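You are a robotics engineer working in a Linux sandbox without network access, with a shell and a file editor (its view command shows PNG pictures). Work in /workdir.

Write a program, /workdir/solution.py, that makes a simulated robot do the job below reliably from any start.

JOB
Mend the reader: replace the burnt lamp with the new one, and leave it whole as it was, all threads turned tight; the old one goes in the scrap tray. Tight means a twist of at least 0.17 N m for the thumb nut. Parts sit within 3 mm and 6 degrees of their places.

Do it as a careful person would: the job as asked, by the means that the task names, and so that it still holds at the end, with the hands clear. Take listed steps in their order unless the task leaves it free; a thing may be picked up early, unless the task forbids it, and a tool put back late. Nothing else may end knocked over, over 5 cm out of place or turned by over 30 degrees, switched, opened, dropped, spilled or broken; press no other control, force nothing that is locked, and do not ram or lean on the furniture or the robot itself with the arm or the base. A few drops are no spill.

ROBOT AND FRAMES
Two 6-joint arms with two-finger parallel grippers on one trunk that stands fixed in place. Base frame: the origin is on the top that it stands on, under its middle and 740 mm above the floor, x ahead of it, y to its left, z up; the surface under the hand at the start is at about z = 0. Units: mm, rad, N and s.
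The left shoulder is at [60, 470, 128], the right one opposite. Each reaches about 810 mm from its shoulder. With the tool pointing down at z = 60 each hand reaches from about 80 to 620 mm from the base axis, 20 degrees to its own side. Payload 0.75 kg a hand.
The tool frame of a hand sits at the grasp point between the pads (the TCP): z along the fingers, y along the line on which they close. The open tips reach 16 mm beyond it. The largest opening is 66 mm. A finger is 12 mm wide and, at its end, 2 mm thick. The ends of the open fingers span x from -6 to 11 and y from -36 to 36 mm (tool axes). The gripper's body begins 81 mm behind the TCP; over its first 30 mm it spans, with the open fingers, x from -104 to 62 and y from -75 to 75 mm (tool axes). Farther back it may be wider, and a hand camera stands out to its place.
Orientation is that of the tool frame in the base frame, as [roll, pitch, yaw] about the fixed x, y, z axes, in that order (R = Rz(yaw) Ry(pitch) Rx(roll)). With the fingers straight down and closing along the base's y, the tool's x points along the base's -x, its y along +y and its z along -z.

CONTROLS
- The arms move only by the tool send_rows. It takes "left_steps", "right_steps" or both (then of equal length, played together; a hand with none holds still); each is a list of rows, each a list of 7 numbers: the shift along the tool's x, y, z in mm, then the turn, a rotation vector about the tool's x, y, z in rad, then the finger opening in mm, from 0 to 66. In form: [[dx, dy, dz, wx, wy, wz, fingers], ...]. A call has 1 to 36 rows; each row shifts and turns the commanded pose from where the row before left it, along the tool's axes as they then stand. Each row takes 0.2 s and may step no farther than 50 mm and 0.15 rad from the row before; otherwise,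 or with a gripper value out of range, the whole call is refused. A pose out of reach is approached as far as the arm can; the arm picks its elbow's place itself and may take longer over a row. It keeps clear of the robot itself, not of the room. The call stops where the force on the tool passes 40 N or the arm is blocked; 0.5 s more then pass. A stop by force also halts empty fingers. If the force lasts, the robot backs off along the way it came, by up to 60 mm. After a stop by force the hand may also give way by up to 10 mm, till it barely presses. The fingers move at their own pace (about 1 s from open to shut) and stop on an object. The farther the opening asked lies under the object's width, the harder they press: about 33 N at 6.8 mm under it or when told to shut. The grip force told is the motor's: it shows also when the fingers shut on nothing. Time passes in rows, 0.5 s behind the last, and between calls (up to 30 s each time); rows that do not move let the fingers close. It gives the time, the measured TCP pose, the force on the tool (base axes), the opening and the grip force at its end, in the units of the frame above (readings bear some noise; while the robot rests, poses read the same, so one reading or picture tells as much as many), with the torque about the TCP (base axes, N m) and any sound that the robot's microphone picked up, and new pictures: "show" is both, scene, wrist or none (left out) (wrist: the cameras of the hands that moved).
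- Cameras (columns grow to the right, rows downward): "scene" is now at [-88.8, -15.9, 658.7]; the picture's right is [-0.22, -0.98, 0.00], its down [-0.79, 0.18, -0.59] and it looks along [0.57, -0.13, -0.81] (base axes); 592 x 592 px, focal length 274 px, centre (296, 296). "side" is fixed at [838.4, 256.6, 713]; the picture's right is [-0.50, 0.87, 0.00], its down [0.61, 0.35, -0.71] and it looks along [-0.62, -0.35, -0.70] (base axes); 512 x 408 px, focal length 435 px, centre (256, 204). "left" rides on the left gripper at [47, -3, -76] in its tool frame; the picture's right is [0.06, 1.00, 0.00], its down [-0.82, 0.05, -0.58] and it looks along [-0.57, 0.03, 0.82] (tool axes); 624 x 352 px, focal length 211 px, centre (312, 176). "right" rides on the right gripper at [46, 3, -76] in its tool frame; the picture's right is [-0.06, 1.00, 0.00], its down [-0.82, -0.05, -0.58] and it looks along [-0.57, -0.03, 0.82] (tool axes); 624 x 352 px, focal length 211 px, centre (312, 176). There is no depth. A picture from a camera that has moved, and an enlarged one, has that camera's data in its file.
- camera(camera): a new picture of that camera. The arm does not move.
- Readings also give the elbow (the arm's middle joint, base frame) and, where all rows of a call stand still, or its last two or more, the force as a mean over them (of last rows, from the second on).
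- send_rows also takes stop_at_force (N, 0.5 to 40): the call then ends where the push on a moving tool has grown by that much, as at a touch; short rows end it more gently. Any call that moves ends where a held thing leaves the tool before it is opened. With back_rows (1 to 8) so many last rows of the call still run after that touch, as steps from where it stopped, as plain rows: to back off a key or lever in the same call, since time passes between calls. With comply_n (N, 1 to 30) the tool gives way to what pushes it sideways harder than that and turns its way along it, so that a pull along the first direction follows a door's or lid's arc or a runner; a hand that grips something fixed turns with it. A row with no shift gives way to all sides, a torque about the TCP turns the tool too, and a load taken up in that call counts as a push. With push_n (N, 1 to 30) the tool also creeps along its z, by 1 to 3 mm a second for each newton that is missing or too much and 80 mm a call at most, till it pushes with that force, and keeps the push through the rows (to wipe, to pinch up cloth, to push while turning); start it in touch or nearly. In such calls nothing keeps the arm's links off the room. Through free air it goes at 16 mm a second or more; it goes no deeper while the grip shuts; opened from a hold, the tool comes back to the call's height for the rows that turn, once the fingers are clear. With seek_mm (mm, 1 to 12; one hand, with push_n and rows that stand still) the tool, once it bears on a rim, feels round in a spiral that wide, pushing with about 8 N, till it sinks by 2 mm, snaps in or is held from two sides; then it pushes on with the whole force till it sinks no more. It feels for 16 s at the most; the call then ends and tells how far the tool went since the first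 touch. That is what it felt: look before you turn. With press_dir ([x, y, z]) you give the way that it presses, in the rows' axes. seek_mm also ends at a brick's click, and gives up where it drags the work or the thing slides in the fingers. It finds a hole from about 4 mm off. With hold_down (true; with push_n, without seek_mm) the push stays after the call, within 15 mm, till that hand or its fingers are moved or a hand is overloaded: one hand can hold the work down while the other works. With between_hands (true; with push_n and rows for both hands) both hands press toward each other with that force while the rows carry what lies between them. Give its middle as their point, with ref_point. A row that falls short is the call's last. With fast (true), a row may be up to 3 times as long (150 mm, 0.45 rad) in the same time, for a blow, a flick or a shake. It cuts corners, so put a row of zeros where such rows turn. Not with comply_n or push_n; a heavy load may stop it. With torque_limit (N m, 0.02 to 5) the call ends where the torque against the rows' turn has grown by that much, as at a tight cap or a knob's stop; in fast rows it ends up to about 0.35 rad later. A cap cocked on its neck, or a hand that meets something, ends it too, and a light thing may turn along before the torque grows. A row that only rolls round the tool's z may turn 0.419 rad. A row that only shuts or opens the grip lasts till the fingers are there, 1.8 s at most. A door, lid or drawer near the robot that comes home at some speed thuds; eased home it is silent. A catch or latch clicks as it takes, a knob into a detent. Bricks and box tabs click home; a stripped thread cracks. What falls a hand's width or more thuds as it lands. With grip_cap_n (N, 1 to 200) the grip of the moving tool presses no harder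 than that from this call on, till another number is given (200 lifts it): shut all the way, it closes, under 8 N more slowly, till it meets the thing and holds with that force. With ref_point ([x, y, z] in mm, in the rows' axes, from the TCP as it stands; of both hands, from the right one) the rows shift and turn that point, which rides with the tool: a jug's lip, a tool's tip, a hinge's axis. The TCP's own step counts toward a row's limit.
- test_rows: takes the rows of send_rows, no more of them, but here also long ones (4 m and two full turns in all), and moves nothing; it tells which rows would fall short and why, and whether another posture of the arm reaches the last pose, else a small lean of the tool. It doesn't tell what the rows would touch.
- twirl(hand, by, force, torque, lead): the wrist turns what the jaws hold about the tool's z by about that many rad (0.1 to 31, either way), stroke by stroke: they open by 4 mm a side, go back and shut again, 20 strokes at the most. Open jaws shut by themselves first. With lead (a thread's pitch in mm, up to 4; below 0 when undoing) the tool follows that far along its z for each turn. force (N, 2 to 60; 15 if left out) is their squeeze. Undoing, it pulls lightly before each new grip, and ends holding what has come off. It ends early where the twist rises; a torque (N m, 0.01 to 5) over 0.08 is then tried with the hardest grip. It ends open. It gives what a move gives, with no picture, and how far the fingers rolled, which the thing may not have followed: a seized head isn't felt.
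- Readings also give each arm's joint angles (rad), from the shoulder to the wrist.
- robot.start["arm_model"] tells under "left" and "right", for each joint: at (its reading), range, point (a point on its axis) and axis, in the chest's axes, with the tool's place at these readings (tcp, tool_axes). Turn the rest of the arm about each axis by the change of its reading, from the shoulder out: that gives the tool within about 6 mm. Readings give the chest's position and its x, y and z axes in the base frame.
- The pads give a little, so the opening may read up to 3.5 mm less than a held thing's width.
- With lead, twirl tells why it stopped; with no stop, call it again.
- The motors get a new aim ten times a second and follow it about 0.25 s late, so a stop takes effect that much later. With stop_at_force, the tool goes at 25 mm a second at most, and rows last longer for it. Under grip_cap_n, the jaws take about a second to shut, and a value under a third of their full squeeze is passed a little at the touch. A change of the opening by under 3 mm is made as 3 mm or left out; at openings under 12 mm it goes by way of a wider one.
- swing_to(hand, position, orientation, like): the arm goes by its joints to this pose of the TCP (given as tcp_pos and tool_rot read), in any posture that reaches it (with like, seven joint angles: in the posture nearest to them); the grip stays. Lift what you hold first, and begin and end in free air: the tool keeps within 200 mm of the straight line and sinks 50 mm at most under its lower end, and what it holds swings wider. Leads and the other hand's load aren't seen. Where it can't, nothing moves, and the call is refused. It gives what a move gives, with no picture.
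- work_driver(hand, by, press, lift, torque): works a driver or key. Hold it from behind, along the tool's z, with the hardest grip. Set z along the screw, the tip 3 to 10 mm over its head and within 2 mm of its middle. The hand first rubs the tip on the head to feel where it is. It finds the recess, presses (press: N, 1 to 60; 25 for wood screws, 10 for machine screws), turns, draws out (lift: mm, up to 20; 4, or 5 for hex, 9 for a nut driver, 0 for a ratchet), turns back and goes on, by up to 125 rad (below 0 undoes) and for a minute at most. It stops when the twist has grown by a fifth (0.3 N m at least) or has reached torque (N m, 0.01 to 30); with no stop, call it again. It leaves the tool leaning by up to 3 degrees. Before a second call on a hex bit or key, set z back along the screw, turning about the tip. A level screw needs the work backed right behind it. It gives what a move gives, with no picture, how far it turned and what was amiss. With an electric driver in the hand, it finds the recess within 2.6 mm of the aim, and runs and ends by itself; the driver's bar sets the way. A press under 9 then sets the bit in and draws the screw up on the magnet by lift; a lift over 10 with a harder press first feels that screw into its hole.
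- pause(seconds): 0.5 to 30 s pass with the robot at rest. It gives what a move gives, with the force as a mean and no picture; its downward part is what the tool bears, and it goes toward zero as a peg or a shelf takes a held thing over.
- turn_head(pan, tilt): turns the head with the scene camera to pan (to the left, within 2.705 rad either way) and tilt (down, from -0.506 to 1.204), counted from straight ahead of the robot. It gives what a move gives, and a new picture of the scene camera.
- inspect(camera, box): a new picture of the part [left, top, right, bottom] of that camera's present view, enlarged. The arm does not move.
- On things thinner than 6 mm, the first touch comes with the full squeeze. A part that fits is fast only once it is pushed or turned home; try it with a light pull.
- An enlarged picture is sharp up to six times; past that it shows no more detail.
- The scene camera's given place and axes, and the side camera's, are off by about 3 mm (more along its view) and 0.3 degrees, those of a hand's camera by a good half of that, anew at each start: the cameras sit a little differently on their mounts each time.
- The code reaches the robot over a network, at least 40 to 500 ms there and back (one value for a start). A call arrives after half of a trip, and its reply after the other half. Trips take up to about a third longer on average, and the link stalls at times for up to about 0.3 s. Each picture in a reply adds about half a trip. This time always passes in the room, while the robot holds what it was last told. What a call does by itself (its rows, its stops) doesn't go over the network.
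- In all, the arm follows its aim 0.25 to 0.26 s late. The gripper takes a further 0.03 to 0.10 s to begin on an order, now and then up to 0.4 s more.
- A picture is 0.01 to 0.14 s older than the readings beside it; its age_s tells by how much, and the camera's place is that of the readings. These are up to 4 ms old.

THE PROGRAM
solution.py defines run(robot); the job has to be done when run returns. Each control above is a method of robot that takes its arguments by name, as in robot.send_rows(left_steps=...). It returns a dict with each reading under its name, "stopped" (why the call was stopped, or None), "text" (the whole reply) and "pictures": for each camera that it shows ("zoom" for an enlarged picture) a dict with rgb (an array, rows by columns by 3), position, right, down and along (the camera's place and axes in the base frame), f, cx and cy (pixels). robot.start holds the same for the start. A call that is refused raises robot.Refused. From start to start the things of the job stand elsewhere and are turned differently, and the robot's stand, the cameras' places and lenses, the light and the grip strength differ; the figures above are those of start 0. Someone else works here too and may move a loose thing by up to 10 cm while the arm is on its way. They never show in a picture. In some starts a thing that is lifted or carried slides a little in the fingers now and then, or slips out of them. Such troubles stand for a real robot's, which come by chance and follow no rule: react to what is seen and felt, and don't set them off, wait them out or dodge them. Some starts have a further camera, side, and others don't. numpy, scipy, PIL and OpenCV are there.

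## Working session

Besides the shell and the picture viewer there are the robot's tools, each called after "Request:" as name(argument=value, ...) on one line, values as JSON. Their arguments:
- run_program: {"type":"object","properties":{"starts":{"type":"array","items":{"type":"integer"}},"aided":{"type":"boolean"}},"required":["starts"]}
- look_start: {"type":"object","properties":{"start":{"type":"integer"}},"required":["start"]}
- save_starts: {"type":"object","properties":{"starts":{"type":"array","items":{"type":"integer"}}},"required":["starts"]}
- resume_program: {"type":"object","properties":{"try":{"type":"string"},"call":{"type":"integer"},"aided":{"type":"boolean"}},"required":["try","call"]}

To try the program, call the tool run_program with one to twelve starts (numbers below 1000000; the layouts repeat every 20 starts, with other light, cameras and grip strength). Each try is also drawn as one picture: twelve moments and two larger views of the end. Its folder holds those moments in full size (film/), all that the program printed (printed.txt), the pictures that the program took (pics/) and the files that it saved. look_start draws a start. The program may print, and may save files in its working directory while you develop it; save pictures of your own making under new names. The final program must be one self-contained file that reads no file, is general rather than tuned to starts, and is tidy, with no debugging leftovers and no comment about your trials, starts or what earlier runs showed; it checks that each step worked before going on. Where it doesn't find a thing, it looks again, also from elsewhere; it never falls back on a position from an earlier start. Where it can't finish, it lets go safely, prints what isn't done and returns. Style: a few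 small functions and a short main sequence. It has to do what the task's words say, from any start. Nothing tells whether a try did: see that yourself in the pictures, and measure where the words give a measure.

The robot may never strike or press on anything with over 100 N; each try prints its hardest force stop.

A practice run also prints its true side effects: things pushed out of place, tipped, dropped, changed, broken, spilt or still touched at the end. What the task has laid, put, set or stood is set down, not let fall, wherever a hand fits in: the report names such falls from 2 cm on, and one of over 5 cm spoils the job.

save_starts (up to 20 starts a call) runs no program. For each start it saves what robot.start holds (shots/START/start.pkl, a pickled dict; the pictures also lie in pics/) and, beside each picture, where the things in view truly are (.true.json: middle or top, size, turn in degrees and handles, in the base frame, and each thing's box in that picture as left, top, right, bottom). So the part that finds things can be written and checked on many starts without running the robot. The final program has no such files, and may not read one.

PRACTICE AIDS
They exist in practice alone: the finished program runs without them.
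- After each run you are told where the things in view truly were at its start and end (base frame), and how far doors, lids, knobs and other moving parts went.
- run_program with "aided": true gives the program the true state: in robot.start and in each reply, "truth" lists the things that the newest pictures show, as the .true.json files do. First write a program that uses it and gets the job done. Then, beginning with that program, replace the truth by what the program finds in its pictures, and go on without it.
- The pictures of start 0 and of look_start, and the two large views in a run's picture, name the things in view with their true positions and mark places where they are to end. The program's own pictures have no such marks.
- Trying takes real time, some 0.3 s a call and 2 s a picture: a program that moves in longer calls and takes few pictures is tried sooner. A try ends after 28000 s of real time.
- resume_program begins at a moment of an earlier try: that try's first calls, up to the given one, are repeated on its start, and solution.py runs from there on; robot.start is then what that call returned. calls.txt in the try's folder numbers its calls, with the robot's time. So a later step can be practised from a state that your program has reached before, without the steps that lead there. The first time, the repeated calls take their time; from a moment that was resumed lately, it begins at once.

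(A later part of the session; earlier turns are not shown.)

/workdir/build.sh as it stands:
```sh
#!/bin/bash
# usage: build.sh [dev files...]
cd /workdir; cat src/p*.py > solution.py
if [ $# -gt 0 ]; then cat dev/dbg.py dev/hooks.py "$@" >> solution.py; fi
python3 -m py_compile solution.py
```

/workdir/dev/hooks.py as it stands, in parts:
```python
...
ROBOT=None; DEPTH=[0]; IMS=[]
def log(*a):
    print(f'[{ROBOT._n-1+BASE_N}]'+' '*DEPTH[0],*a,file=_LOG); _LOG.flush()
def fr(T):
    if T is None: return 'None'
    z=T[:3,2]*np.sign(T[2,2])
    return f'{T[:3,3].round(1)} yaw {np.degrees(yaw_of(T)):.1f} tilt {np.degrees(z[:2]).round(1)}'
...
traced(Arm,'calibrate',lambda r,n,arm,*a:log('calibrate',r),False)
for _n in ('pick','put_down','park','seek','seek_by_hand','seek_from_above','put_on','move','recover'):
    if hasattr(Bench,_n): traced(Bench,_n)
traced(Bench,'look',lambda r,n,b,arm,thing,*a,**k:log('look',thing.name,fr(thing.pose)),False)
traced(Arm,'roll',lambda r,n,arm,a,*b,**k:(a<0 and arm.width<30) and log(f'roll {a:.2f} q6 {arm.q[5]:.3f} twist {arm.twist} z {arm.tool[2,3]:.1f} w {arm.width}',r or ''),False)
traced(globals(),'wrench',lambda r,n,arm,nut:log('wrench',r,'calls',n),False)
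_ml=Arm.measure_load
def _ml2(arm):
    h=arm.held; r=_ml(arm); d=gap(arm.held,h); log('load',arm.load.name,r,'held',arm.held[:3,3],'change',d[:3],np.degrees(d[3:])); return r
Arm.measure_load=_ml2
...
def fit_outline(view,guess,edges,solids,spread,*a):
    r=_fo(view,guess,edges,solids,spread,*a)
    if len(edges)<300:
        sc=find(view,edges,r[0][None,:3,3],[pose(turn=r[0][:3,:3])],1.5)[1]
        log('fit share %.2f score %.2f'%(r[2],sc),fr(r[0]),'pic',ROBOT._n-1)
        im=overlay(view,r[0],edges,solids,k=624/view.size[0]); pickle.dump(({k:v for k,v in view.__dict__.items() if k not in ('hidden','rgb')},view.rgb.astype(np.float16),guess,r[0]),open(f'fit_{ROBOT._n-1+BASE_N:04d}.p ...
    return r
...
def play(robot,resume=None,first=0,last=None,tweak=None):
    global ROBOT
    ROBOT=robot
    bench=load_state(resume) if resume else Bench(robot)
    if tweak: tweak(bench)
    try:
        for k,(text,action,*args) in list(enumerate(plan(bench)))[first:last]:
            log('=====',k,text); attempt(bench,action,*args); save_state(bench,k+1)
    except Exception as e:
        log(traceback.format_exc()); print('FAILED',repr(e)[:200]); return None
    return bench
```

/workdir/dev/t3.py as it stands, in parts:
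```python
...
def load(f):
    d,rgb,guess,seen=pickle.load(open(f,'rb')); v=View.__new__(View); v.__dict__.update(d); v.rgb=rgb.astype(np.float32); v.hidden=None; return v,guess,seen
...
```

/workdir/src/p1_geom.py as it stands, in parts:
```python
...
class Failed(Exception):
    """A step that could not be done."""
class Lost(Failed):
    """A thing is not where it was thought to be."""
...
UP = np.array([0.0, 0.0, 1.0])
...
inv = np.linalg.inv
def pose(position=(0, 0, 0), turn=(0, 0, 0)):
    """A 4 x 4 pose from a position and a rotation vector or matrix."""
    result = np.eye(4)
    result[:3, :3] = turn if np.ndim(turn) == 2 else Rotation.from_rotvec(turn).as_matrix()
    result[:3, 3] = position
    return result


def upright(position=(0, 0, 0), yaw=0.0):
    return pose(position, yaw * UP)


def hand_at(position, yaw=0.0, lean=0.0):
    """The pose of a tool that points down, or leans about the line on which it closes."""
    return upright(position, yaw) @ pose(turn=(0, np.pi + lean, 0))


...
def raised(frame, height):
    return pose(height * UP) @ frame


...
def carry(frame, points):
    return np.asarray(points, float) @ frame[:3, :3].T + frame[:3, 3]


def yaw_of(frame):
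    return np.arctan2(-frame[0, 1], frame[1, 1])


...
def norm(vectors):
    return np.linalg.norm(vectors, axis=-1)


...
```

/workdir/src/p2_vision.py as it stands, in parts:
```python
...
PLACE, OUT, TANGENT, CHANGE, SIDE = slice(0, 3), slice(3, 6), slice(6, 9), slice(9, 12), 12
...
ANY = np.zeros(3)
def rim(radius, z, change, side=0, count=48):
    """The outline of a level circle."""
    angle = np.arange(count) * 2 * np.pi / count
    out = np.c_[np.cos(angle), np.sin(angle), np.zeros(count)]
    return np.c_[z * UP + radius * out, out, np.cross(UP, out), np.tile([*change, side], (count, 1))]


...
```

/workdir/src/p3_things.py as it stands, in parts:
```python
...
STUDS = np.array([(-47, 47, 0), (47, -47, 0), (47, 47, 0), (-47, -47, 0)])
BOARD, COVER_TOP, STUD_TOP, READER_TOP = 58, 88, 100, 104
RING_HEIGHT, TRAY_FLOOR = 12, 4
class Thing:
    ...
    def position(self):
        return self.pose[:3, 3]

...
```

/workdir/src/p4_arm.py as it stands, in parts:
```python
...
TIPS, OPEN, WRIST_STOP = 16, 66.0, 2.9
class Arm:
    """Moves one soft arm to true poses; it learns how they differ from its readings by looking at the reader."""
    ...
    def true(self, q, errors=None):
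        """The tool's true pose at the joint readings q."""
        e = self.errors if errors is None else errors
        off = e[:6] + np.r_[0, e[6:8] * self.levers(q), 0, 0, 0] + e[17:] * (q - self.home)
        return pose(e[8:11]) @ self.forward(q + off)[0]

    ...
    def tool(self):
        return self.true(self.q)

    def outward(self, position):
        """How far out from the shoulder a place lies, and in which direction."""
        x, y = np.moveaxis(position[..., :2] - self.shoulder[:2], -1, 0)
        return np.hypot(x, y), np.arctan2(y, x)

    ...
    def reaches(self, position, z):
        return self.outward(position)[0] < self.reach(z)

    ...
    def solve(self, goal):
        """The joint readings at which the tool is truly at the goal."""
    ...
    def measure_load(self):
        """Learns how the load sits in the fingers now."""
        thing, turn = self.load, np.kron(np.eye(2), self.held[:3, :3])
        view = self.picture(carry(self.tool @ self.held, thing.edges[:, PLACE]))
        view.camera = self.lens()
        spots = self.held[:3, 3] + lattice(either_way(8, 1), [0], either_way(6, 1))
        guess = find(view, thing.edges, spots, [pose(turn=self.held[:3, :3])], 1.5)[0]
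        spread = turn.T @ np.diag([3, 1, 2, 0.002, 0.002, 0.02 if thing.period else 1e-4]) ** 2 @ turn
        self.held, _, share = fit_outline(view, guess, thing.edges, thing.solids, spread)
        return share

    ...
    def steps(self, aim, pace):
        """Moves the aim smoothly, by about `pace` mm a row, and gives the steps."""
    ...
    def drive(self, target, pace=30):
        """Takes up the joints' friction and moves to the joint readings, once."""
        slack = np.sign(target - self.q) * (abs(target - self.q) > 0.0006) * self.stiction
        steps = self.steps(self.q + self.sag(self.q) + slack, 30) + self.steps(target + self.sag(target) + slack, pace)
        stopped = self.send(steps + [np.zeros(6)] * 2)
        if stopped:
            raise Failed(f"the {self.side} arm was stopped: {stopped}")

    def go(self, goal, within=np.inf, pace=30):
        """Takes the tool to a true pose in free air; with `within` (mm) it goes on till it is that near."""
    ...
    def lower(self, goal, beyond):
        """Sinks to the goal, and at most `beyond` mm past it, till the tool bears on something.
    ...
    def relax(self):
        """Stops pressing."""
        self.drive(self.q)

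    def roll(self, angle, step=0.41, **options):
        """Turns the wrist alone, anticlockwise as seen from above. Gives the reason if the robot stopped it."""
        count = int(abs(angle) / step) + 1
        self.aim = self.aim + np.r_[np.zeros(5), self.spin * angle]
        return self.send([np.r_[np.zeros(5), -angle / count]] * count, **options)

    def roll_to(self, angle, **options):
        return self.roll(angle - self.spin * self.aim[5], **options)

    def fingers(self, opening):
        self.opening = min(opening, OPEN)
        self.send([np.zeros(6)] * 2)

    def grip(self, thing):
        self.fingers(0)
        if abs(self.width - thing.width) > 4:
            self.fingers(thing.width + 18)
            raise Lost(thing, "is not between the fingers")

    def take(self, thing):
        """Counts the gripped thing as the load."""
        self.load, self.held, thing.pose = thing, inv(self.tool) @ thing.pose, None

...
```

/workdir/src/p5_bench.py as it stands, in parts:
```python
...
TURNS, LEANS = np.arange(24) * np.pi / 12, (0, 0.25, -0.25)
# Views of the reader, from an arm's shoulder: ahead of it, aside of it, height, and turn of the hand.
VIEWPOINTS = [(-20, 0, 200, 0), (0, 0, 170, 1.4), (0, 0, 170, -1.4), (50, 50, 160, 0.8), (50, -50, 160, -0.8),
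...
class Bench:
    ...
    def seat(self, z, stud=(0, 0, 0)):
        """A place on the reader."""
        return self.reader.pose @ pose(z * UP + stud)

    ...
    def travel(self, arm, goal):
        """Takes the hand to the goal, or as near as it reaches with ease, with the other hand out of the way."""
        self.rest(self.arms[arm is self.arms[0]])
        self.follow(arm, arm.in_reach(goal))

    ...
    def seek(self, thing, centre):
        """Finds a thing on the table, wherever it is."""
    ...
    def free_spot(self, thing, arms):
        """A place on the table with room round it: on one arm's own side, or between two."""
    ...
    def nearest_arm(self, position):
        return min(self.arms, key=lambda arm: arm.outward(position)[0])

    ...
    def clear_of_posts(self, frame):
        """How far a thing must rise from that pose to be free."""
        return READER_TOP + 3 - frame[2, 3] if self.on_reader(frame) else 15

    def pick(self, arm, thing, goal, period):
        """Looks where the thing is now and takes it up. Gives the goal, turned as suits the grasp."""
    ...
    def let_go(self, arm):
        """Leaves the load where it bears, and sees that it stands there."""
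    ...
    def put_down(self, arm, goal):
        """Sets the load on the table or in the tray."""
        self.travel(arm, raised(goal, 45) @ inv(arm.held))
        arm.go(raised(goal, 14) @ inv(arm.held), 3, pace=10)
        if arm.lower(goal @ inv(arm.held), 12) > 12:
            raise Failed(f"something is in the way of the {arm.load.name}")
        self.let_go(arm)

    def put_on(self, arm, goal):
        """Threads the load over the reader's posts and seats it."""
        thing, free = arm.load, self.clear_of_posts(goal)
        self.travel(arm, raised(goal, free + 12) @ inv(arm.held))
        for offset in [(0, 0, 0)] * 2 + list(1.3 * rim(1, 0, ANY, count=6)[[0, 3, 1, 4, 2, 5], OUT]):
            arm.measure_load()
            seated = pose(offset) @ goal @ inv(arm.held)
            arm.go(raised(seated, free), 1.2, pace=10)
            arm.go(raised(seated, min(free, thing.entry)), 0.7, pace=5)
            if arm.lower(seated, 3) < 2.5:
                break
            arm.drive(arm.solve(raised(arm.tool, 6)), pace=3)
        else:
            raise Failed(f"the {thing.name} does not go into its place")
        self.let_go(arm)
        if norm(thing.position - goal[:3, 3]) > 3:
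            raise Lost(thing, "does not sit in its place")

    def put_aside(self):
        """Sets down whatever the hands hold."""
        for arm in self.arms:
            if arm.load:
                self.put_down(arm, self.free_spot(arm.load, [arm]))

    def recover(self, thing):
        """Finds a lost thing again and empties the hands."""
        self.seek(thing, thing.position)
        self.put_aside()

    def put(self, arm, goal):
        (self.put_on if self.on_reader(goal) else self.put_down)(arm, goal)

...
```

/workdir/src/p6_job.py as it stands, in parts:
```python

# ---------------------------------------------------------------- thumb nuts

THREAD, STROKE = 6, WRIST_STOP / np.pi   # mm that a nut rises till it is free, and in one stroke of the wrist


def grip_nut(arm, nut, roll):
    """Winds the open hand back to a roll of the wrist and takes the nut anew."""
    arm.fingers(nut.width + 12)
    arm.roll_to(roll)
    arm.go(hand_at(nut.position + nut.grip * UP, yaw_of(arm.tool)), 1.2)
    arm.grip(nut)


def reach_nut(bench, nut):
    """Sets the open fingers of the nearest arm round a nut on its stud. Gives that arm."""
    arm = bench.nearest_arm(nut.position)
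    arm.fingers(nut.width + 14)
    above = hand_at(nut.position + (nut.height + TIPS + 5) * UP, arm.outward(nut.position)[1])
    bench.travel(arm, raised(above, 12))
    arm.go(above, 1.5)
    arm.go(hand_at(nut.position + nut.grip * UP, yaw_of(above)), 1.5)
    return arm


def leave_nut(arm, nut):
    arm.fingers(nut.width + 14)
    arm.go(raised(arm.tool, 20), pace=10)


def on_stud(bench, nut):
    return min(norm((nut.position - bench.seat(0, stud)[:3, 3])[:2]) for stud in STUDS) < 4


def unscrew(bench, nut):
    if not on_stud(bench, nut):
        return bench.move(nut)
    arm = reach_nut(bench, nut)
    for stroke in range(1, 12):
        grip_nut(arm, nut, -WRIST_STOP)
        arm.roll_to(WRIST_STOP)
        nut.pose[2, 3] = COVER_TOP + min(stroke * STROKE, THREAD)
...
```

View /tmp/m.png

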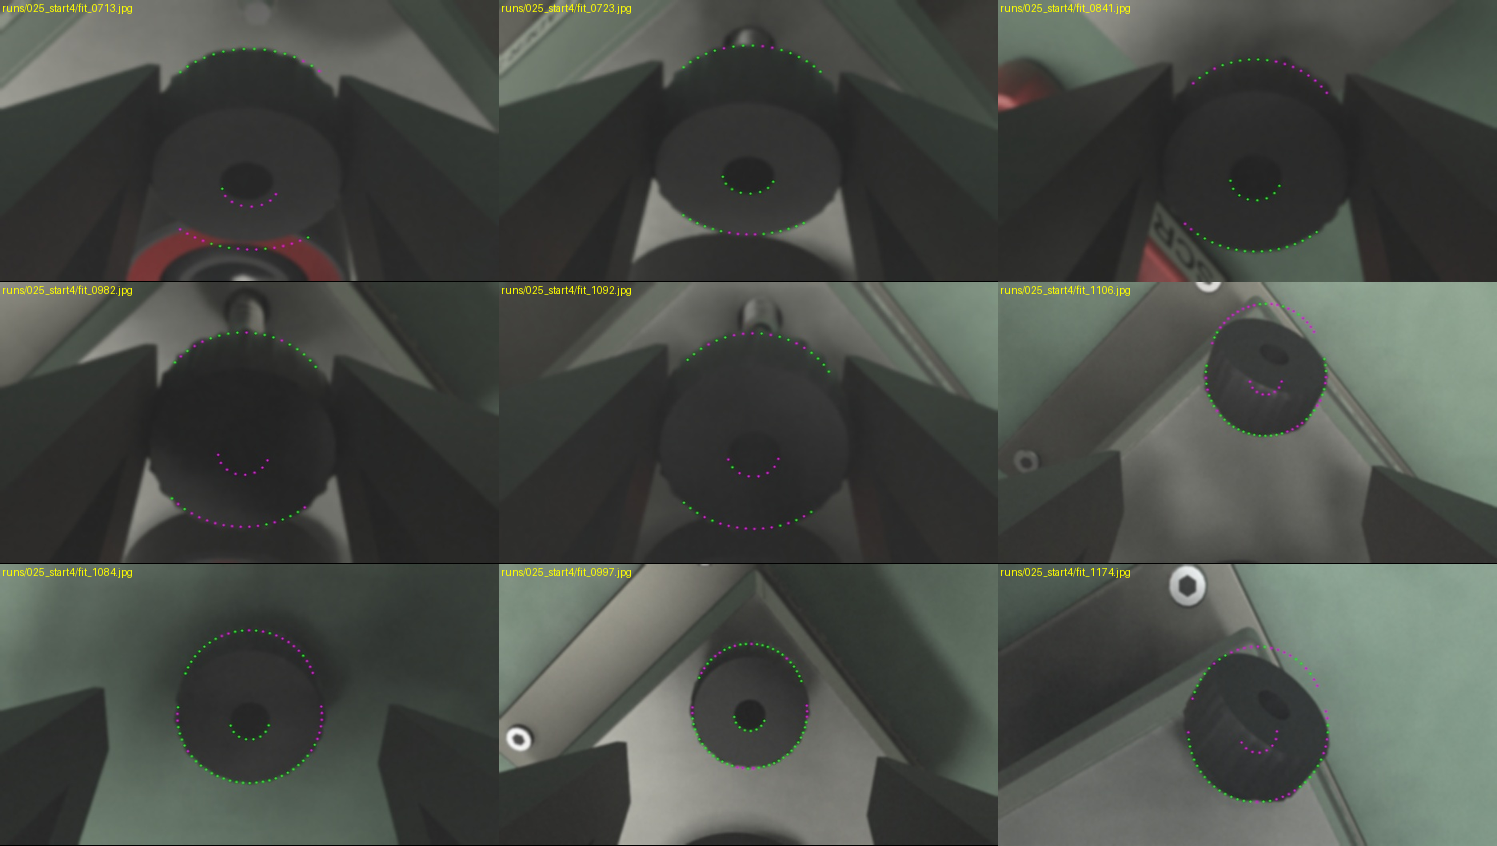

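```bash
cd /workdir; python3 - <<'EOF'
import json,glob
f=sorted(glob.glob('shots/4/pics/*scene.true.json'))[0]
print(json.dumps(json.load(open(f)))[:900])
def sub(path, a, b, n=1):
    s=open(path).read()
    assert s.count(a)>=1, (path,a)
    s=s.replace(a,b) if n==0 else s.replace(a,b,n)
    open(path,'w').write(s)
s=open('src/p5_bench.py').read()
i=s.index('    def put_on(self'); j=s.index('    def put_aside')
s=s[:i]+'''    def offer(self, arm, goal):
        """Lowers the load over the reader's posts, at the goal and then round it, till the caller is content.
        Yields how far above the goal it came to bear."""
        thing, free = arm.load, self.clear_of_posts(goal)
        self.travel(arm, raised(goal, free + 12) @ inv(arm.held))
        for offset in OFFSETS:
            arm.measure_load()
            seated = pose(offset) @ goal @ inv(arm.held)
            arm.go(raised(seated, free), 1.2, pace=10)
            arm.go(raised(seated, min(free, thing.entry)), 0.7, pace=5)
            yield arm.lower(seated, 3)
            arm.drive(arm.solve(raised(arm.tool, 6)), pace=3)
        raise Failed(f"the {thing.name} does not go into its place")

    def put_on(self, arm, goal):
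        """Seats the load on the reader."""
        thing = arm.load
        any(height < 2.5 for height in self.offer(arm, goal))
        self.let_go(arm)
        if norm(thing.position - goal[:3, 3]) > 3:
            raise Lost(thing, "does not sit in its place")

'''+s[j:]
i=s.index('    def put(self')
s=s[:i]+'''    def fetch(self, thing, goal, period=TURNS[1]):
        """Takes a thing up with an arm that reaches the goal, by way of the table if need be.
        Gives that arm and the goal, turned as suits the grasp."""
        arm, taker = self.nearest_arm(thing.position), self.nearest_arm(goal[:3, 3])
        if taker is not arm:
            if taker.reaches(thing.position, 100 + thing.position[2] / 2):
                arm = taker
            elif not arm.reaches(goal[:3, 3], 100 + goal[2, 3] / 2):
                self.put_down(arm, self.pick(arm, thing, self.free_spot(thing, self.arms), TURNS[1]))
                arm = taker
        return arm, self.pick(arm, thing, goal, period)

    def set_aside(self, thing):
        self.put_down(*self.fetch(thing, self.free_spot(thing, [self.nearest_arm(thing.position)])))

    def install(self, thing, period):
        """Puts a thing in its place on the reader, turned by any multiple of the period."""
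        self.put_on(*self.fetch(thing, self.seat(thing.level), period))
'''
s=s.replace('put_aside','empty_hands')
s=s.replace('''# Views of the reader''','''OFFSETS = np.vstack([np.zeros((2, 3))] + [size * rim(1, 0, ANY, count=6)[[0, 3, 1, 4, 2, 5], OUT] for size in (1.5, 3)])
# Views of the reader''')
open('src/p5_bench.py','w').write(s)

open('src/p6_job.py','w').write('''

# ---------------------------------------------------------------- thumb nuts

THREAD, STROKE = 6, WRIST_STOP / np.pi   # mm that a nut rises till it is free, and in one stroke of the wrist
SNUG, TIGHT = 0.35, 0.48                 # N m as read, of which the wrist's friction takes up to 0.15


def on_stud(bench, nut):
    return min(norm((nut.position - bench.seat(0, stud)[:3, 3])[:2]) for stud in STUDS) < 4


def reach_nut(bench, nut):
    """Sets the open fingers of the nearest arm round a nut on its stud. Gives that arm."""
    arm = bench.nearest_arm(nut.position)
    arm.fingers(nut.width + 14)
    above = hand_at(nut.position + (nut.height + TIPS + 5) * UP, arm.outward(nut.position)[1])
    bench.travel(arm, raised(above, 12))
    arm.go(above, 1.5)
    arm.go(hand_at(nut.position + nut.grip * UP, yaw_of(above)), 1.5)
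    return arm


def grip_nut(arm, nut, roll):
    """Winds the open hand back to a roll of the wrist and takes the nut anew."""
    arm.fingers(nut.width + 12)
    arm.roll_to(roll)
    arm.go(hand_at(nut.position + nut.grip * UP, yaw_of(arm.tool)), 1.3)
    arm.grip(nut)


def leave_nut(arm, nut):
    arm.fingers(nut.width + 14)
    arm.go(raised(arm.tool, 20), pace=10)


def comes_off(arm):
    """Pulls lightly on the gripped nut. Tells if it follows."""
    arm.relax()
    low = arm.tool
    arm.drive(arm.solve(raised(low, 8)), pace=2)
    if arm.tool[2, 3] - low[2, 3] > 4.5:
        return True
    arm.drive(arm.solve(low))
    return False


def unscrew(bench, nut):
    if not on_stud(bench, nut):
        return bench.set_aside(nut)
    arm = reach_nut(bench, nut)
    for stroke in range(1, 12):
        grip_nut(arm, nut, -WRIST_STOP)
        arm.roll_to(WRIST_STOP)
        nut.pose[2, 3] = COVER_TOP + min(stroke * STROKE, THREAD)
        if stroke * STROKE > THREAD:
            grip_nut(arm, nut, 0)
            held = inv(arm.tool) @ nut.pose
            if comes_off(arm):
                nut.pose = arm.tool @ held
                arm.take(nut)
                arm.go(raised(arm.tool, 6), pace=4)
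                return bench.put_down(arm, bench.free_spot(nut, [arm]))
    raise Failed(f"the {nut.name} does not come off")


def start_thread(bench, nut, seat):
    """Brings a nut to its stud and turns it on, without letting go, till it holds. Gives the arm that did it."""
    arm = bench.fetch(nut, seat)[0]
    if abs(arm.held[2, 2]) < 0.99:
        bench.empty_hands()
        arm = bench.fetch(nut, seat)[0]
    wound = hand_at(yaw=arm.outward(seat[:3, 3])[1] + WRIST_STOP) @ arm.held
    for _ in bench.offer(arm, upright(seat[:3, 3], yaw_of(wound))):
        arm.roll_to(-WRIST_STOP, step=0.25)
        if not comes_off(arm):
            arm.load, nut.pose = None, raised(seat, -STROKE)
            return arm


def wrench(arm, nut):
    """Turns a seated nut on in small steps. Tells if it is tight."""
    nut.pose[2, 3], twists = COVER_TOP, [0, 0]
    grip_nut(arm, nut, 1)
    while len(twists) < 16 and sorted(twists)[-2] < TIGHT:
        arm.roll(-0.05)
        twists.append(arm.twist)
    return sorted(twists)[-2] > SNUG


def screw_on(bench, nut, stud):
    if on_stud(bench, nut):
        arm = reach_nut(bench, nut)
    else:
        arm = start_thread(bench, nut, bench.seat(COVER_TOP + THREAD, stud))
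    for _ in range(10):
        left = nut.position[2] - COVER_TOP
        grip_nut(arm, nut, WRIST_STOP)
        arm.drive(arm.solve(raised(arm.tool, -1)))
        if arm.roll_to(-WRIST_STOP, step=0.41 if left > 1.3 else 0.2, torque_limit=0.15) and wrench(arm, nut):
            return leave_nut(arm, nut)
        nut.pose[2, 3] = COVER_TOP + max(left - STROKE, 0)
    raise Failed(f"the {nut.name} does not turn tight")


def tighten(bench, nut):
    arm = reach_nut(bench, nut)
    tight = wrench(arm, nut)
    leave_nut(arm, nut)
    if not tight:
        raise Failed(f"the {nut.name} is not tight")


# ---------------------------------------------------------------- the job

def scrap(bench):
    bench.seek(bench.tray, bench.tray.position)
    bench.put_down(*bench.fetch(bench.burnt_lamp, raised(bench.tray.pose, TRAY_FLOOR)))


def plan(bench):
    return [("find the things", bench.survey),
            *[(f"take off the {nut.name}", unscrew, bench, nut) for nut in bench.nuts],
            ("take off the cover", bench.set_aside, bench.cover),
            ("take off the diffuser", bench.set_aside, bench.diffuser),
            ("scrap the burnt lamp", scrap, bench),
            ("put in the new lamp", bench.install, bench.new_lamp, np.pi / 6),
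            ("put on the diffuser", bench.install, bench.diffuser, 2 * np.pi),
            ("put on the cover", bench.install, bench.cover, 2 * np.pi),
            *[(f"screw on the {nut.name}", screw_on, bench, nut, stud) for nut, stud in zip(bench.nuts, STUDS)],
            *[(f"tighten the {nut.name}", tighten, bench, nut) for nut in bench.nuts],
            ("clear the hands", bench.overview)]


def attempt(bench, action, *args):
    """Does a step; where a thing is lost, it is sought and the step begun again."""
    lost = None
    for _ in range(6):
        try:
            if lost:
                bench.recover(lost.thing)
            return action(*args)
        except Lost as trouble:
            print(f"Looking again: {trouble}.")
            lost = trouble
    raise lost
''')
sub('src/p4_arm.py','''        self.held, _, share = fit_outline(view, guess, thing.edges, thing.solids, spread)
        return share''','''        seen, _, share = fit_outline(view, guess, thing.edges, thing.solids, spread)
        if share > 0.6:
            self.held = seen
        return share''')
sub('dev/hooks.py',"'put_on','move','recover'","'put_on','fetch','recover','empty_hands'")
sub('dev/hooks.py',"_ml=Arm.measure_load",'''_co=comes_off
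def comes_off(arm):
    z=arm.tool[2,3]; d=arm.drive; Z=[]
    def dd(*a,**k): d(*a,**k); Z.append((round(arm.tool[2,3]-z,1),arm.reply[arm.side+'_force'][2]))
    arm.drive=dd
    try: r=_co(arm)
    finally: del arm.drive
    log('comes_off',r,'z %.1f'%z,Z); return r
_pic=Arm.picture
class Spy:
    def __init__(s,r): s.r=r
    def __getattr__(s,n):
        f=getattr(s.r,n)
        if n not in('inspect','camera','turn_head'): return f
        def g(**k):
            global TRUTH
            r=f(**k); TRUTH=r.get('truth',[]); return r
        return g
TRUTH=[]
def near_truth(p,name):
    key={'thumb':'thumb nut','cover':'reader cover','diffuser':'diffuser ring'}.get(name.split()[0],name)
    c=[t for t in TRUTH if t['name']==key]
    if not c: return 'no truth'
    t=min(c,key=lambda t:norm(np.array(t['centre'])-p)); return f"TRUE {t['centre']} yaw {t['yaw']} tilt {t.get('tilt')} est-true {(p-t['centre']).round(1)}"
_ml=Arm.measure_load''')
sub('dev/hooks.py',"np.degrees(d[3:])); return r","np.degrees(d[3:]),near_truth(carry(arm.tool@h,arm.load.height/2*UP),arm.load.name)); return r")
sub('dev/hooks.py',"log('look',thing.name,fr(thing.pose))","log('look',thing.name,fr(thing.pose),near_truth(thing.position+thing.height/2*UP,thing.name))")
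sub('dev/hooks.py',"    ROBOT=robot\n","    ROBOT=robot=Spy(robot)\n")
EOF
cat > dev/r.py <<'EOF'
def run(robot):
    play(robot)
EOF
./build.sh dev/r.py
```

```text
{"time_s": 0.0, "things": [{"name": "new lamp", "centre": [231.0, -73.0, 6.0], "size": [56.0, 56.0, 12.0], "yaw": 88.0, "tilt": 0, "foot_top_z": [0.0, 12.0], "box": [314, 323, 334, 342]}, {"name": "reader cover", "centre": [330.0, 50.0, 81.0], "size": [120.0, 120.0, 46.0], "yaw": -90.0, "tilt": 0, "foot_top_z": [58.0, 104.0], "box": [257, 270, 302, 311]}, {"name": "thumb nut", "centre": [283.0, 97.0, 95.0], "size": [25.0, 25.0, 15.0], "yaw": -90.0, "tilt": 0, "foot_top_z": [88.0, 103.0], "box": [257, 294, 267, 304]}, {"name": "thumb nut", "centre": [377.0, 97.0, 95.0], "size": [25.0, 25.0, 15.0], "yaw": -90.0, "tilt": 0, "foot_top_z": [88.0, 103.0], "box": [260, 267, 269, 276]}, {"name": "thumb nut", "centre": [283.0, 3.0, 95.0], "size": [25.0, 25.0, 15.0], "yaw": -90.0, "tilt": 0, "foot_top_z": [88.0, 103.0], "box": [293, 294, 302, 304]}, {"name": "thumb nut", "centre": [377.0, 3.0, 95.
```

Request:
run_program(starts=[20,21,22,23,25,26,27,28,29,30,31,32], aided=true)

```text
start 20: the program ran to its end; ended at 736 s after 383 calls; force stops 0; side effects: cr burnt is still touched; cr diffuser is still touched; picture: runs/026_start20/film.png
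truly, at the start (base frame, mm): new lamp middle [137.0, -154.0, 6.0], turned 14.0 degrees; reader cover middle [330.0, 100.0, 81.0], turned -90.0 degrees; thumb nut middle [283.0, 147.0, 95.0], turned -90.0 degrees; thumb nut middle [377.0, 147.0, 95.0], turned -90.0 degrees; thumb nut middle [283.0, 53.0, 95.0], turned -90.0 degrees; thumb nut middle [377.0, 53.0, 95.0], turned -90.0 degrees; scrap top [420.0, -160.0, 4.0], turned -90.0 degrees; scrap tray middle [420.0, -160.0, 15.0], turned -90.0 degrees; leaflet middle [599.0, 60.0, 133.0], turned -92.0 degrees
truly, at the end (base frame, mm): new lamp middle [137.0, -154.0, 6.0], turned 14.0 degrees; diffuser ring middle [193.0, 243.0, 18.0], turned -75.0 degrees; reader cover middle [303.0, 402.0, 23.0], turned -45.0 degrees; thumb nut middle [333.0, 274.0, 8.0], turned 69.0 degrees; thumb nut middle [393.0, 273.0, 8.0], turned 68.0 degrees; thumb nut middle [153.0, 162.0, 8.0], turned 62.0 degrees; thumb nut middle [274.0, 271.0, 8.0], turned 70.0 degrees; burnt lamp middle [193.0, 243.0, 6.0], turned -75.0 degrees; scrap top [420.0, -160.0, 4.0], turned -90.0 degrees; scrap tray middle [420.0, -160.0, 15.0], turned -90.0 degrees; leaflet middle [599.0, 60.0, 133.0], turned -92.0 degrees
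FAILED Failed('something is in the way of the diffuser')

start 21: the program ran to its end; ended at 1286 s after 661 calls; force stops 0; side effects: cr nut0 is still touched; picture: runs/026_start21/film.png
truly, at the start (base frame, mm): new lamp middle [115.0, -112.0, 6.0], turned -85.0 degrees; reader cover middle [280.0, 100.0, 81.0], turned -90.0 degrees; thumb nut middle [233.0, 147.0, 95.0], turned -90.0 degrees; thumb nut middle [327.0, 147.0, 95.0], turned -90.0 degrees; thumb nut middle [233.0, 53.0, 95.0], turned -90.0 degrees; thumb nut middle [327.0, 53.0, 95.0], turned -90.0 degrees; scrap top [370.0, -160.0, 4.0], turned -90.0 degrees; scrap tray middle [370.0, -160.0, 15.0], turned -90.0 degrees; leaflet middle [532.0, 145.0, 133.0], turned -92.0 degrees
truly, at the end (base frame, mm): new lamp middle [280.0, 100.0, 64.0], turned -90.0 degrees; reader cover middle [281.0, 99.0, 81.0], turned -90.0 degrees; thumb nut middle [282.0, 275.0, 23.0], turned 59.0 degrees; thumb nut middle [102.0, 153.0, 8.0], turned 70.0 degrees; thumb nut middle [162.0, 255.0, 8.0], turned 65.0 degrees; thumb nut middle [221.0, 275.0, 8.0], turned 85.0 degrees; burnt lamp middle [369.0, -158.0, 10.0], turned -134.0 degrees; scrap top [370.0, -160.0, 4.0], turned -90.0 degrees; leaflet middle [532.0, 145.0, 133.0], turned -92.0 degrees; scrap tray middle [370.0, -160.0, 15.0], turned -90.0 degrees
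Looking again: the new lamp is not where it was.
FAILED TypeError("hand_at() missing 1 required positional argument: 'position'")

start 22: the program ran to its end; ended at 856 s after 457 calls; force stops 0; side effects: none; picture: runs/026_start22/film.png
truly, at the start (base frame, mm): new lamp middle [373.0, 7.0, 6.0], turned 53.0 degrees; reader cover middle [280.0, 0.0, 81.0], turned -90.0 degrees; thumb nut middle [233.0, 47.0, 95.0], turned -90.0 degrees; thumb nut middle [327.0, 47.0, 95.0], turned -90.0 degrees; thumb nut middle [233.0, -47.0, 95.0], turned -90.0 degrees; thumb nut middle [327.0, -47.0, 95.0], turned -90.0 degrees; scrap top [378.0, -149.0, 4.0], turned 98.0 degrees; leaflet middle [559.0, 0.0, 133.0], turned -90.0 degrees; scrap tray middle [378.0, -149.0, 15.0], turned 98.0 degrees
truly, at the end (base frame, mm): new lamp middle [373.0, 7.0, 6.0], turned 53.0 degrees; diffuser ring middle [352.0, 205.0, 6.0], turned -45.0 degrees; reader cover middle [103.0, 235.0, 23.0], turned -106.0 degrees; thumb nut middle [282.0, 175.0, 8.0], turned 61.0 degrees; thumb nut middle [221.0, 175.0, 8.0], turned 67.0 degrees; thumb nut middle [211.0, -175.0, 8.0], turned 68.0 degrees; thumb nut middle [273.0, -174.0, 8.0], turned 57.0 degrees; burnt lamp middle [380.0, -149.0, 10.0], turned -157.0 degrees; scrap top [378.0, -148.0, 4.0], turned 98.0 degrees; scrap tray middle [378.0, -148.0, 15.0], turned 98.0 degrees
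FAILED Failed('the left arm does not reach [342.  56. 240.]')

start 23: the program ran to its end; ended at 1013 s after 589 calls; force stops 0; side effects: cr nut0 is still touched; picture: runs/026_start23/film.png
truly, at the start (base frame, mm): new lamp middle [130.0, 16.0, 6.0], turned -138.0 degrees; reader cover middle [280.0, 100.0, 81.0], turned -90.0 degrees; thumb nut middle [233.0, 147.0, 95.0], turned -90.0 degrees; thumb nut middle [327.0, 147.0, 95.0], turned -90.0 degrees; thumb nut middle [233.0, 53.0, 95.0], turned -90.0 degrees; thumb nut middle [327.0, 53.0, 95.0], turned -90.0 degrees; scrap top [280.0, -198.0, 4.0], turned 157.0 degrees; leaflet middle [483.0, 101.0, 133.0], turned -89.0 degrees; scrap tray middle [280.0, -198.0, 15.0], turned 157.0 degrees
truly, at the end (base frame, mm): new lamp middle [280.0, 100.0, 64.0], turned -90.0 degrees; reader cover middle [280.0, 99.0, 81.0], turned -90.0 degrees; thumb nut middle [269.0, 276.0, 23.0], turned 60.0 degrees; thumb nut middle [208.0, 276.0, 8.0], turned 70.0 degrees; thumb nut middle [137.0, 246.0, 8.0], turned 68.0 degrees; thumb nut middle [109.0, 172.0, 8.0], turned 64.0 degrees; burnt lamp middle [280.0, -200.0, 10.0], turned -98.0 degrees; scrap top [280.0, -198.0, 4.0], turned 157.0 degrees; leaflet middle [483.0, 101.0, 133.0], turned -89.0 degrees; scrap tray middle [280.0, -198.0, 15.0], turned 157.0 degrees
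FAILED TypeError("hand_at() missing 1 required positional argument: 'position'")

start 25: the program ran to its end; ended at 265 s after 142 calls; force stops 0; side effects: cr nut3 is still touched; picture: runs/026_start25/film.png
truly, at the start (base frame, mm): new lamp middle [152.0, -84.0, 6.0], turned 115.0 degrees; reader cover middle [280.0, 50.0, 81.0], turned -90.0 degrees; thumb nut middle [233.0, 97.0, 95.0], turned -90.0 degrees; thumb nut middle [327.0, 97.0, 95.0], turned -90.0 degrees; thumb nut middle [233.0, 3.0, 95.0], turned -90.0 degrees; thumb nut middle [327.0, 3.0, 95.0], turned -90.0 degrees; scrap top [352.0, -135.0, 4.0], turned 33.0 degrees; scrap tray middle [352.0, -135.0, 15.0], turned 33.0 degrees; leaflet middle [559.0, 50.0, 133.0], turned -90.0 degrees
truly, at the end (base frame, mm): new lamp middle [152.0, -84.0, 6.0], turned 115.0 degrees; reader cover middle [280.0, 50.0, 81.0], turned -90.0 degrees; thumb nut middle [280.0, 221.0, 8.0], turned 62.0 degrees; thumb nut middle [327.0, 97.0, 95.0], turned -90.0 degrees; thumb nut middle [233.0, 3.0, 95.0], turned -90.0 degrees; thumb nut middle [327.0, 3.0, 95.0], turned -89.0 degrees; scrap top [352.0, -135.0, 4.0], turned 33.0 degrees; scrap tray middle [352.0, -135.0, 15.0], turned 33.0 degrees; leaflet middle [559.0, 50.0, 133.0], turned -90.0 degrees
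FAILED Failed('the left arm fell short of [327.   0. 107.]')

start 26: the program ran to its end; ended at 1251 s after 651 calls; force stops 0; side effects: cr nut0 is still touched; picture: runs/026_start26/film.png
truly, at the start (base frame, mm): new lamp middle [164.0, -62.0, 6.0], turned 50.0 degrees; reader cover middle [330.0, 50.0, 81.0], turned -90.0 degrees; thumb nut middle [283.0, 97.0, 95.0], turned -90.0 degrees; thumb nut middle [377.0, 97.0, 95.0], turned -90.0 degrees; thumb nut middle [283.0, 3.0, 95.0], turned -90.0 degrees; thumb nut middle [377.0, 3.0, 95.0], turned -90.0 degrees; scrap top [416.0, -154.0, 4.0], turned 124.0 degrees; scrap tray middle [416.0, -154.0, 15.0], turned 124.0 degrees; leaflet middle [609.0, 50.0, 133.0], turned -90.0 degrees
truly, at the end (base frame, mm): new lamp middle [330.0, 50.0, 64.0], turned 30.0 degrees; reader cover middle [330.0, 51.0, 81.0], turned -90.0 degrees; thumb nut middle [331.0, 224.0, 23.0], turned 66.0 degrees; thumb nut middle [271.0, 224.0, 8.0], turned 73.0 degrees; thumb nut middle [223.0, -156.0, 8.0], turned 67.0 degrees; thumb nut middle [292.0, -156.0, 8.0], turned 60.0 degrees; burnt lamp middle [418.0, -154.0, 10.0], turned -116.0 degrees; scrap top [416.0, -154.0, 4.0], turned 124.0 degrees; leaflet middle [609.0, 50.0, 133.0], turned -90.0 degrees; scrap tray middle [416.0, -154.0, 15.0], turned 124.0 degrees
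Looking again: the diffuser is not where it was.
FAILED TypeError("hand_at() missing 1 required positional argument: 'position'")

start 27: the program ran to its end; ended at 782 s after 424 calls; force stops 1, the hardest at 41 N; side effects: cr diffuser is still touched; picture: runs/026_start27/film.png
truly, at the start (base frame, mm): new lamp middle [128.0, 37.0, 6.0], turned 54.0 degrees; reader cover middle [280.0, 50.0, 81.0], turned -90.0 degrees; thumb nut middle [233.0, 97.0, 95.0], turned -90.0 degrees; thumb nut middle [327.0, 97.0, 95.0], turned -90.0 degrees; thumb nut middle [233.0, 3.0, 95.0], turned -90.0 degrees; thumb nut middle [327.0, 3.0, 95.0], turned -90.0 degrees; scrap top [194.0, -151.0, 4.0], turned 71.0 degrees; scrap tray middle [194.0, -151.0, 15.0], turned 71.0 degrees; leaflet middle [539.0, 2.0, 133.0], turned -88.0 degrees
truly, at the end (base frame, mm): new lamp middle [128.0, 37.0, 6.0], turned 54.0 degrees; diffuser ring middle [236.0, 292.0, 6.0], turned -15.0 degrees; reader cover middle [375.0, 313.0, 23.0], turned -60.0 degrees; thumb nut middle [275.0, 222.0, 8.0], turned 69.0 degrees; thumb nut middle [206.0, 221.0, 8.0], turned 67.0 degrees; thumb nut middle [125.0, 172.0, 8.0], turned 65.0 degrees; thumb nut middle [308.0, -154.0, 8.0], turned 63.0 degrees; burnt lamp middle [279.0, 50.0, 64.0], turned -90.0 degrees; scrap top [194.0, -151.0, 4.0], turned 71.0 degrees; scrap tray middle [194.0, -151.0, 15.0], turned 71.0 degrees; leaflet middle [539.0, 2.0, 133.0], turned -88.0 degrees
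FAILED Failed('the left arm was stopped: stopped in row 8 (left hand): the force on the tool passed its limit at 41 N (the readings are from after the stop); the commanded pose is now the measured one')

start 28: the program ran to its end; ended at 1100 s after 598 calls; force stops 0; side effects: cr nut0 is still touched; picture: runs/026_start28/film.png
truly, at the start (base frame, mm): new lamp middle [97.0, 23.0, 6.0], turned 145.0 degrees; reader cover middle [280.0, 100.0, 81.0], turned -90.0 degrees; thumb nut middle [233.0, 147.0, 95.0], turned -90.0 degrees; thumb nut middle [327.0, 147.0, 95.0], turned -90.0 degrees; thumb nut middle [233.0, 53.0, 95.0], turned -90.0 degrees; thumb nut middle [327.0, 53.0, 95.0], turned -90.0 degrees; scrap top [370.0, -160.0, 4.0], turned -90.0 degrees; scrap tray middle [370.0, -160.0, 15.0], turned -90.0 degrees; leaflet middle [556.0, 167.0, 133.0], turned -88.0 degrees
truly, at the end (base frame, mm): new lamp middle [280.0, 100.0, 64.0], turned 180.0 degrees; reader cover middle [281.0, 99.0, 81.0], turned -90.0 degrees; thumb nut middle [280.0, 277.0, 23.0], turned 60.0 degrees; thumb nut middle [217.0, 276.0, 8.0], turned 69.0 degrees; thumb nut middle [137.0, 238.0, 8.0], turned 57.0 degrees; thumb nut middle [107.0, 156.0, 8.0], turned 66.0 degrees; burnt lamp middle [370.0, -161.0, 10.0], turned -136.0 degrees; scrap top [370.0, -160.0, 4.0], turned -90.0 degrees; leaflet middle [556.0, 167.0, 133.0], turned -88.0 degrees; scrap tray middle [370.0, -160.0, 15.0], turned -90.0 degrees
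Looking again: the burnt lamp is not where it was.
FAILED TypeError("hand_at() missing 1 required positional argument: 'position'")

start 29: the program ran to its end; ended at 260 s after 140 calls; force stops 0; side effects: cr nut3 is still touched; picture: runs/026_start29/film.png
truly, at the start (base frame, mm): new lamp middle [159.0, 74.0, 6.0], turned 49.0 degrees; reader cover middle [280.0, 100.0, 81.0], turned -90.0 degrees; thumb nut middle [233.0, 147.0, 95.0], turned -90.0 degrees; thumb nut middle [327.0, 147.0, 95.0], turned -90.0 degrees; thumb nut middle [233.0, 53.0, 95.0], turned -90.0 degrees; thumb nut middle [327.0, 53.0, 95.0], turned -90.0 degrees; scrap top [362.0, -115.0, 4.0], turned -27.0 degrees; scrap tray middle [362.0, -115.0, 15.0], turned -27.0 degrees; leaflet middle [565.0, 93.0, 133.0], turned -91.0 degrees
truly, at the end (base frame, mm): new lamp middle [159.0, 74.0, 6.0], turned 49.0 degrees; reader cover middle [280.0, 100.0, 81.0], turned -90.0 degrees; thumb nut middle [281.0, 274.0, 8.0], turned 62.0 degrees; thumb nut middle [327.0, 147.0, 95.0], turned -90.0 degrees; thumb nut middle [233.0, 53.0, 95.0], turned -90.0 degrees; thumb nut middle [327.0, 53.0, 95.0], turned -90.0 degrees; scrap top [362.0, -115.0, 4.0], turned -27.0 degrees; scrap tray middle [362.0, -115.0, 15.0], turned -27.0 degrees; leaflet middle [565.0, 93.0, 133.0], turned -91.0 degrees
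FAILED Failed('the left arm fell short of [324.  48. 108.]')

start 30: the program ran to its end; ended at 1306 s after 599 calls; force stops 0; side effects: cr nut0 is still touched; picture: runs/026_start30/film.png
truly, at the start (base frame, mm): new lamp middle [247.0, -95.0, 6.0], turned -48.0 degrees; reader cover middle [280.0, 100.0, 81.0], turned -90.0 degrees; thumb nut middle [233.0, 147.0, 95.0], turned -90.0 degrees; thumb nut middle [327.0, 147.0, 95.0], turned -90.0 degrees; thumb nut middle [233.0, 53.0, 95.0], turned -90.0 degrees; thumb nut middle [327.0, 53.0, 95.0], turned -90.0 degrees; scrap top [370.0, -160.0, 4.0], turned -90.0 degrees; scrap tray middle [370.0, -160.0, 15.0], turned -90.0 degrees; leaflet middle [515.0, 141.0, 133.0], turned -86.0 degrees
truly, at the end (base frame, mm): new lamp middle [280.0, 100.0, 64.0], turned -60.0 degrees; reader cover middle [281.0, 99.0, 81.0], turned -90.0 degrees; thumb nut middle [277.0, 278.0, 23.0], turned 60.0 degrees; thumb nut middle [196.0, 269.0, 8.0], turned 71.0 degrees; thumb nut middle [126.0, 220.0, 8.0], turned 61.0 degrees; thumb nut middle [105.0, 161.0, 8.0], turned 64.0 degrees; burnt lamp middle [368.0, -160.0, 10.0], turned -135.0 degrees; scrap top [370.0, -160.0, 4.0], turned -90.0 degrees; leaflet middle [515.0, 141.0, 133.0], turned -86.0 degrees; scrap tray middle [370.0, -160.0, 15.0], turned -90.0 degrees
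FAILED TypeError("hand_at() missing 1 required positional argument: 'position'")

start 31: the program ran to its end; ended at 1142 s after 618 calls; force stops 0; side effects: cr nut0 is still touched; picture: runs/026_start31/film.png
truly, at the start (base frame, mm): new lamp middle [205.0, 0.0, 6.0], turned 173.0 degrees; reader cover middle [330.0, 50.0, 81.0], turned -90.0 degrees; thumb nut middle [283.0, 97.0, 95.0], turned -90.0 degrees; thumb nut middle [377.0, 97.0, 95.0], turned -90.0 degrees; thumb nut middle [283.0, 3.0, 95.0], turned -90.0 degrees; thumb nut middle [377.0, 3.0, 95.0], turned -90.0 degrees; scrap top [285.0, -161.0, 4.0], turned -19.0 degrees; scrap tray middle [285.0, -161.0, 15.0], turned -19.0 degrees; leaflet middle [583.0, 177.0, 133.0], turned -90.0 degrees
truly, at the end (base frame, mm): new lamp middle [330.0, 49.0, 64.0], turned 30.0 degrees; reader cover middle [330.0, 49.0, 81.0], turned -90.0 degrees; thumb nut middle [326.0, 220.0, 23.0], turned 63.0 degrees; thumb nut middle [168.0, 157.0, 8.0], turned 71.0 degrees; thumb nut middle [196.0, 210.0, 8.0], turned 61.0 degrees; thumb nut middle [258.0, 218.0, 8.0], turned 64.0 degrees; burnt lamp middle [285.0, -159.0, 10.0], turned -94.0 degrees; scrap top [285.0, -161.0, 4.0], turned -19.0 degrees; leaflet middle [583.0, 177.0, 133.0], turned -90.0 degrees; scrap tray middle [285.0, -161.0, 15.0], turned -19.0 degrees
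FAILED TypeError("hand_at() missing 1 required positional argument: 'position'")

start 32: the program ran to its end; ended at 0 s after 0 calls; force stops 0; side effects: none; picture: runs/026_start32/film.png
truly, at the start (base frame, mm): new lamp middle [324.0, 239.0, 6.0], turned 145.0 degrees; reader cover middle [330.0, 100.0, 81.0], turned -90.0 degrees; thumb nut middle [283.0, 147.0, 95.0], turned -90.0 degrees; thumb nut middle [377.0, 147.0, 95.0], turned -90.0 degrees; thumb nut middle [283.0, 53.0, 95.0], turned -90.0 degrees; thumb nut middle [377.0, 53.0, 95.0], turned -90.0 degrees; scrap top [420.0, -160.0, 4.0], turned -90.0 degrees; scrap tray middle [420.0, -160.0, 15.0], turned -90.0 degrees; leaflet middle [571.0, 137.0, 133.0], turned -91.0 degrees
truly, at the end (base frame, mm): new lamp middle [324.0, 239.0, 6.0], turned 145.0 degrees; reader cover middle [330.0, 100.0, 81.0], turned -90.0 degrees; thumb nut middle [283.0, 147.0, 95.0], turned -90.0 degrees; thumb nut middle [377.0, 147.0, 95.0], turned -90.0 degrees; thumb nut middle [283.0, 53.0, 95.0], turned -90.0 degrees; thumb nut middle [377.0, 53.0, 95.0], turned -90.0 degrees; scrap top [420.0, -160.0, 4.0], turned -90.0 degrees; scrap tray middle [420.0, -160.0, 15.0], turned -90.0 degrees; leaflet middle [571.0, 137.0, 133.0], turned -91.0 degrees
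FAILED Failed('the left arm has no clear way to [300. 390. 240.]')
```

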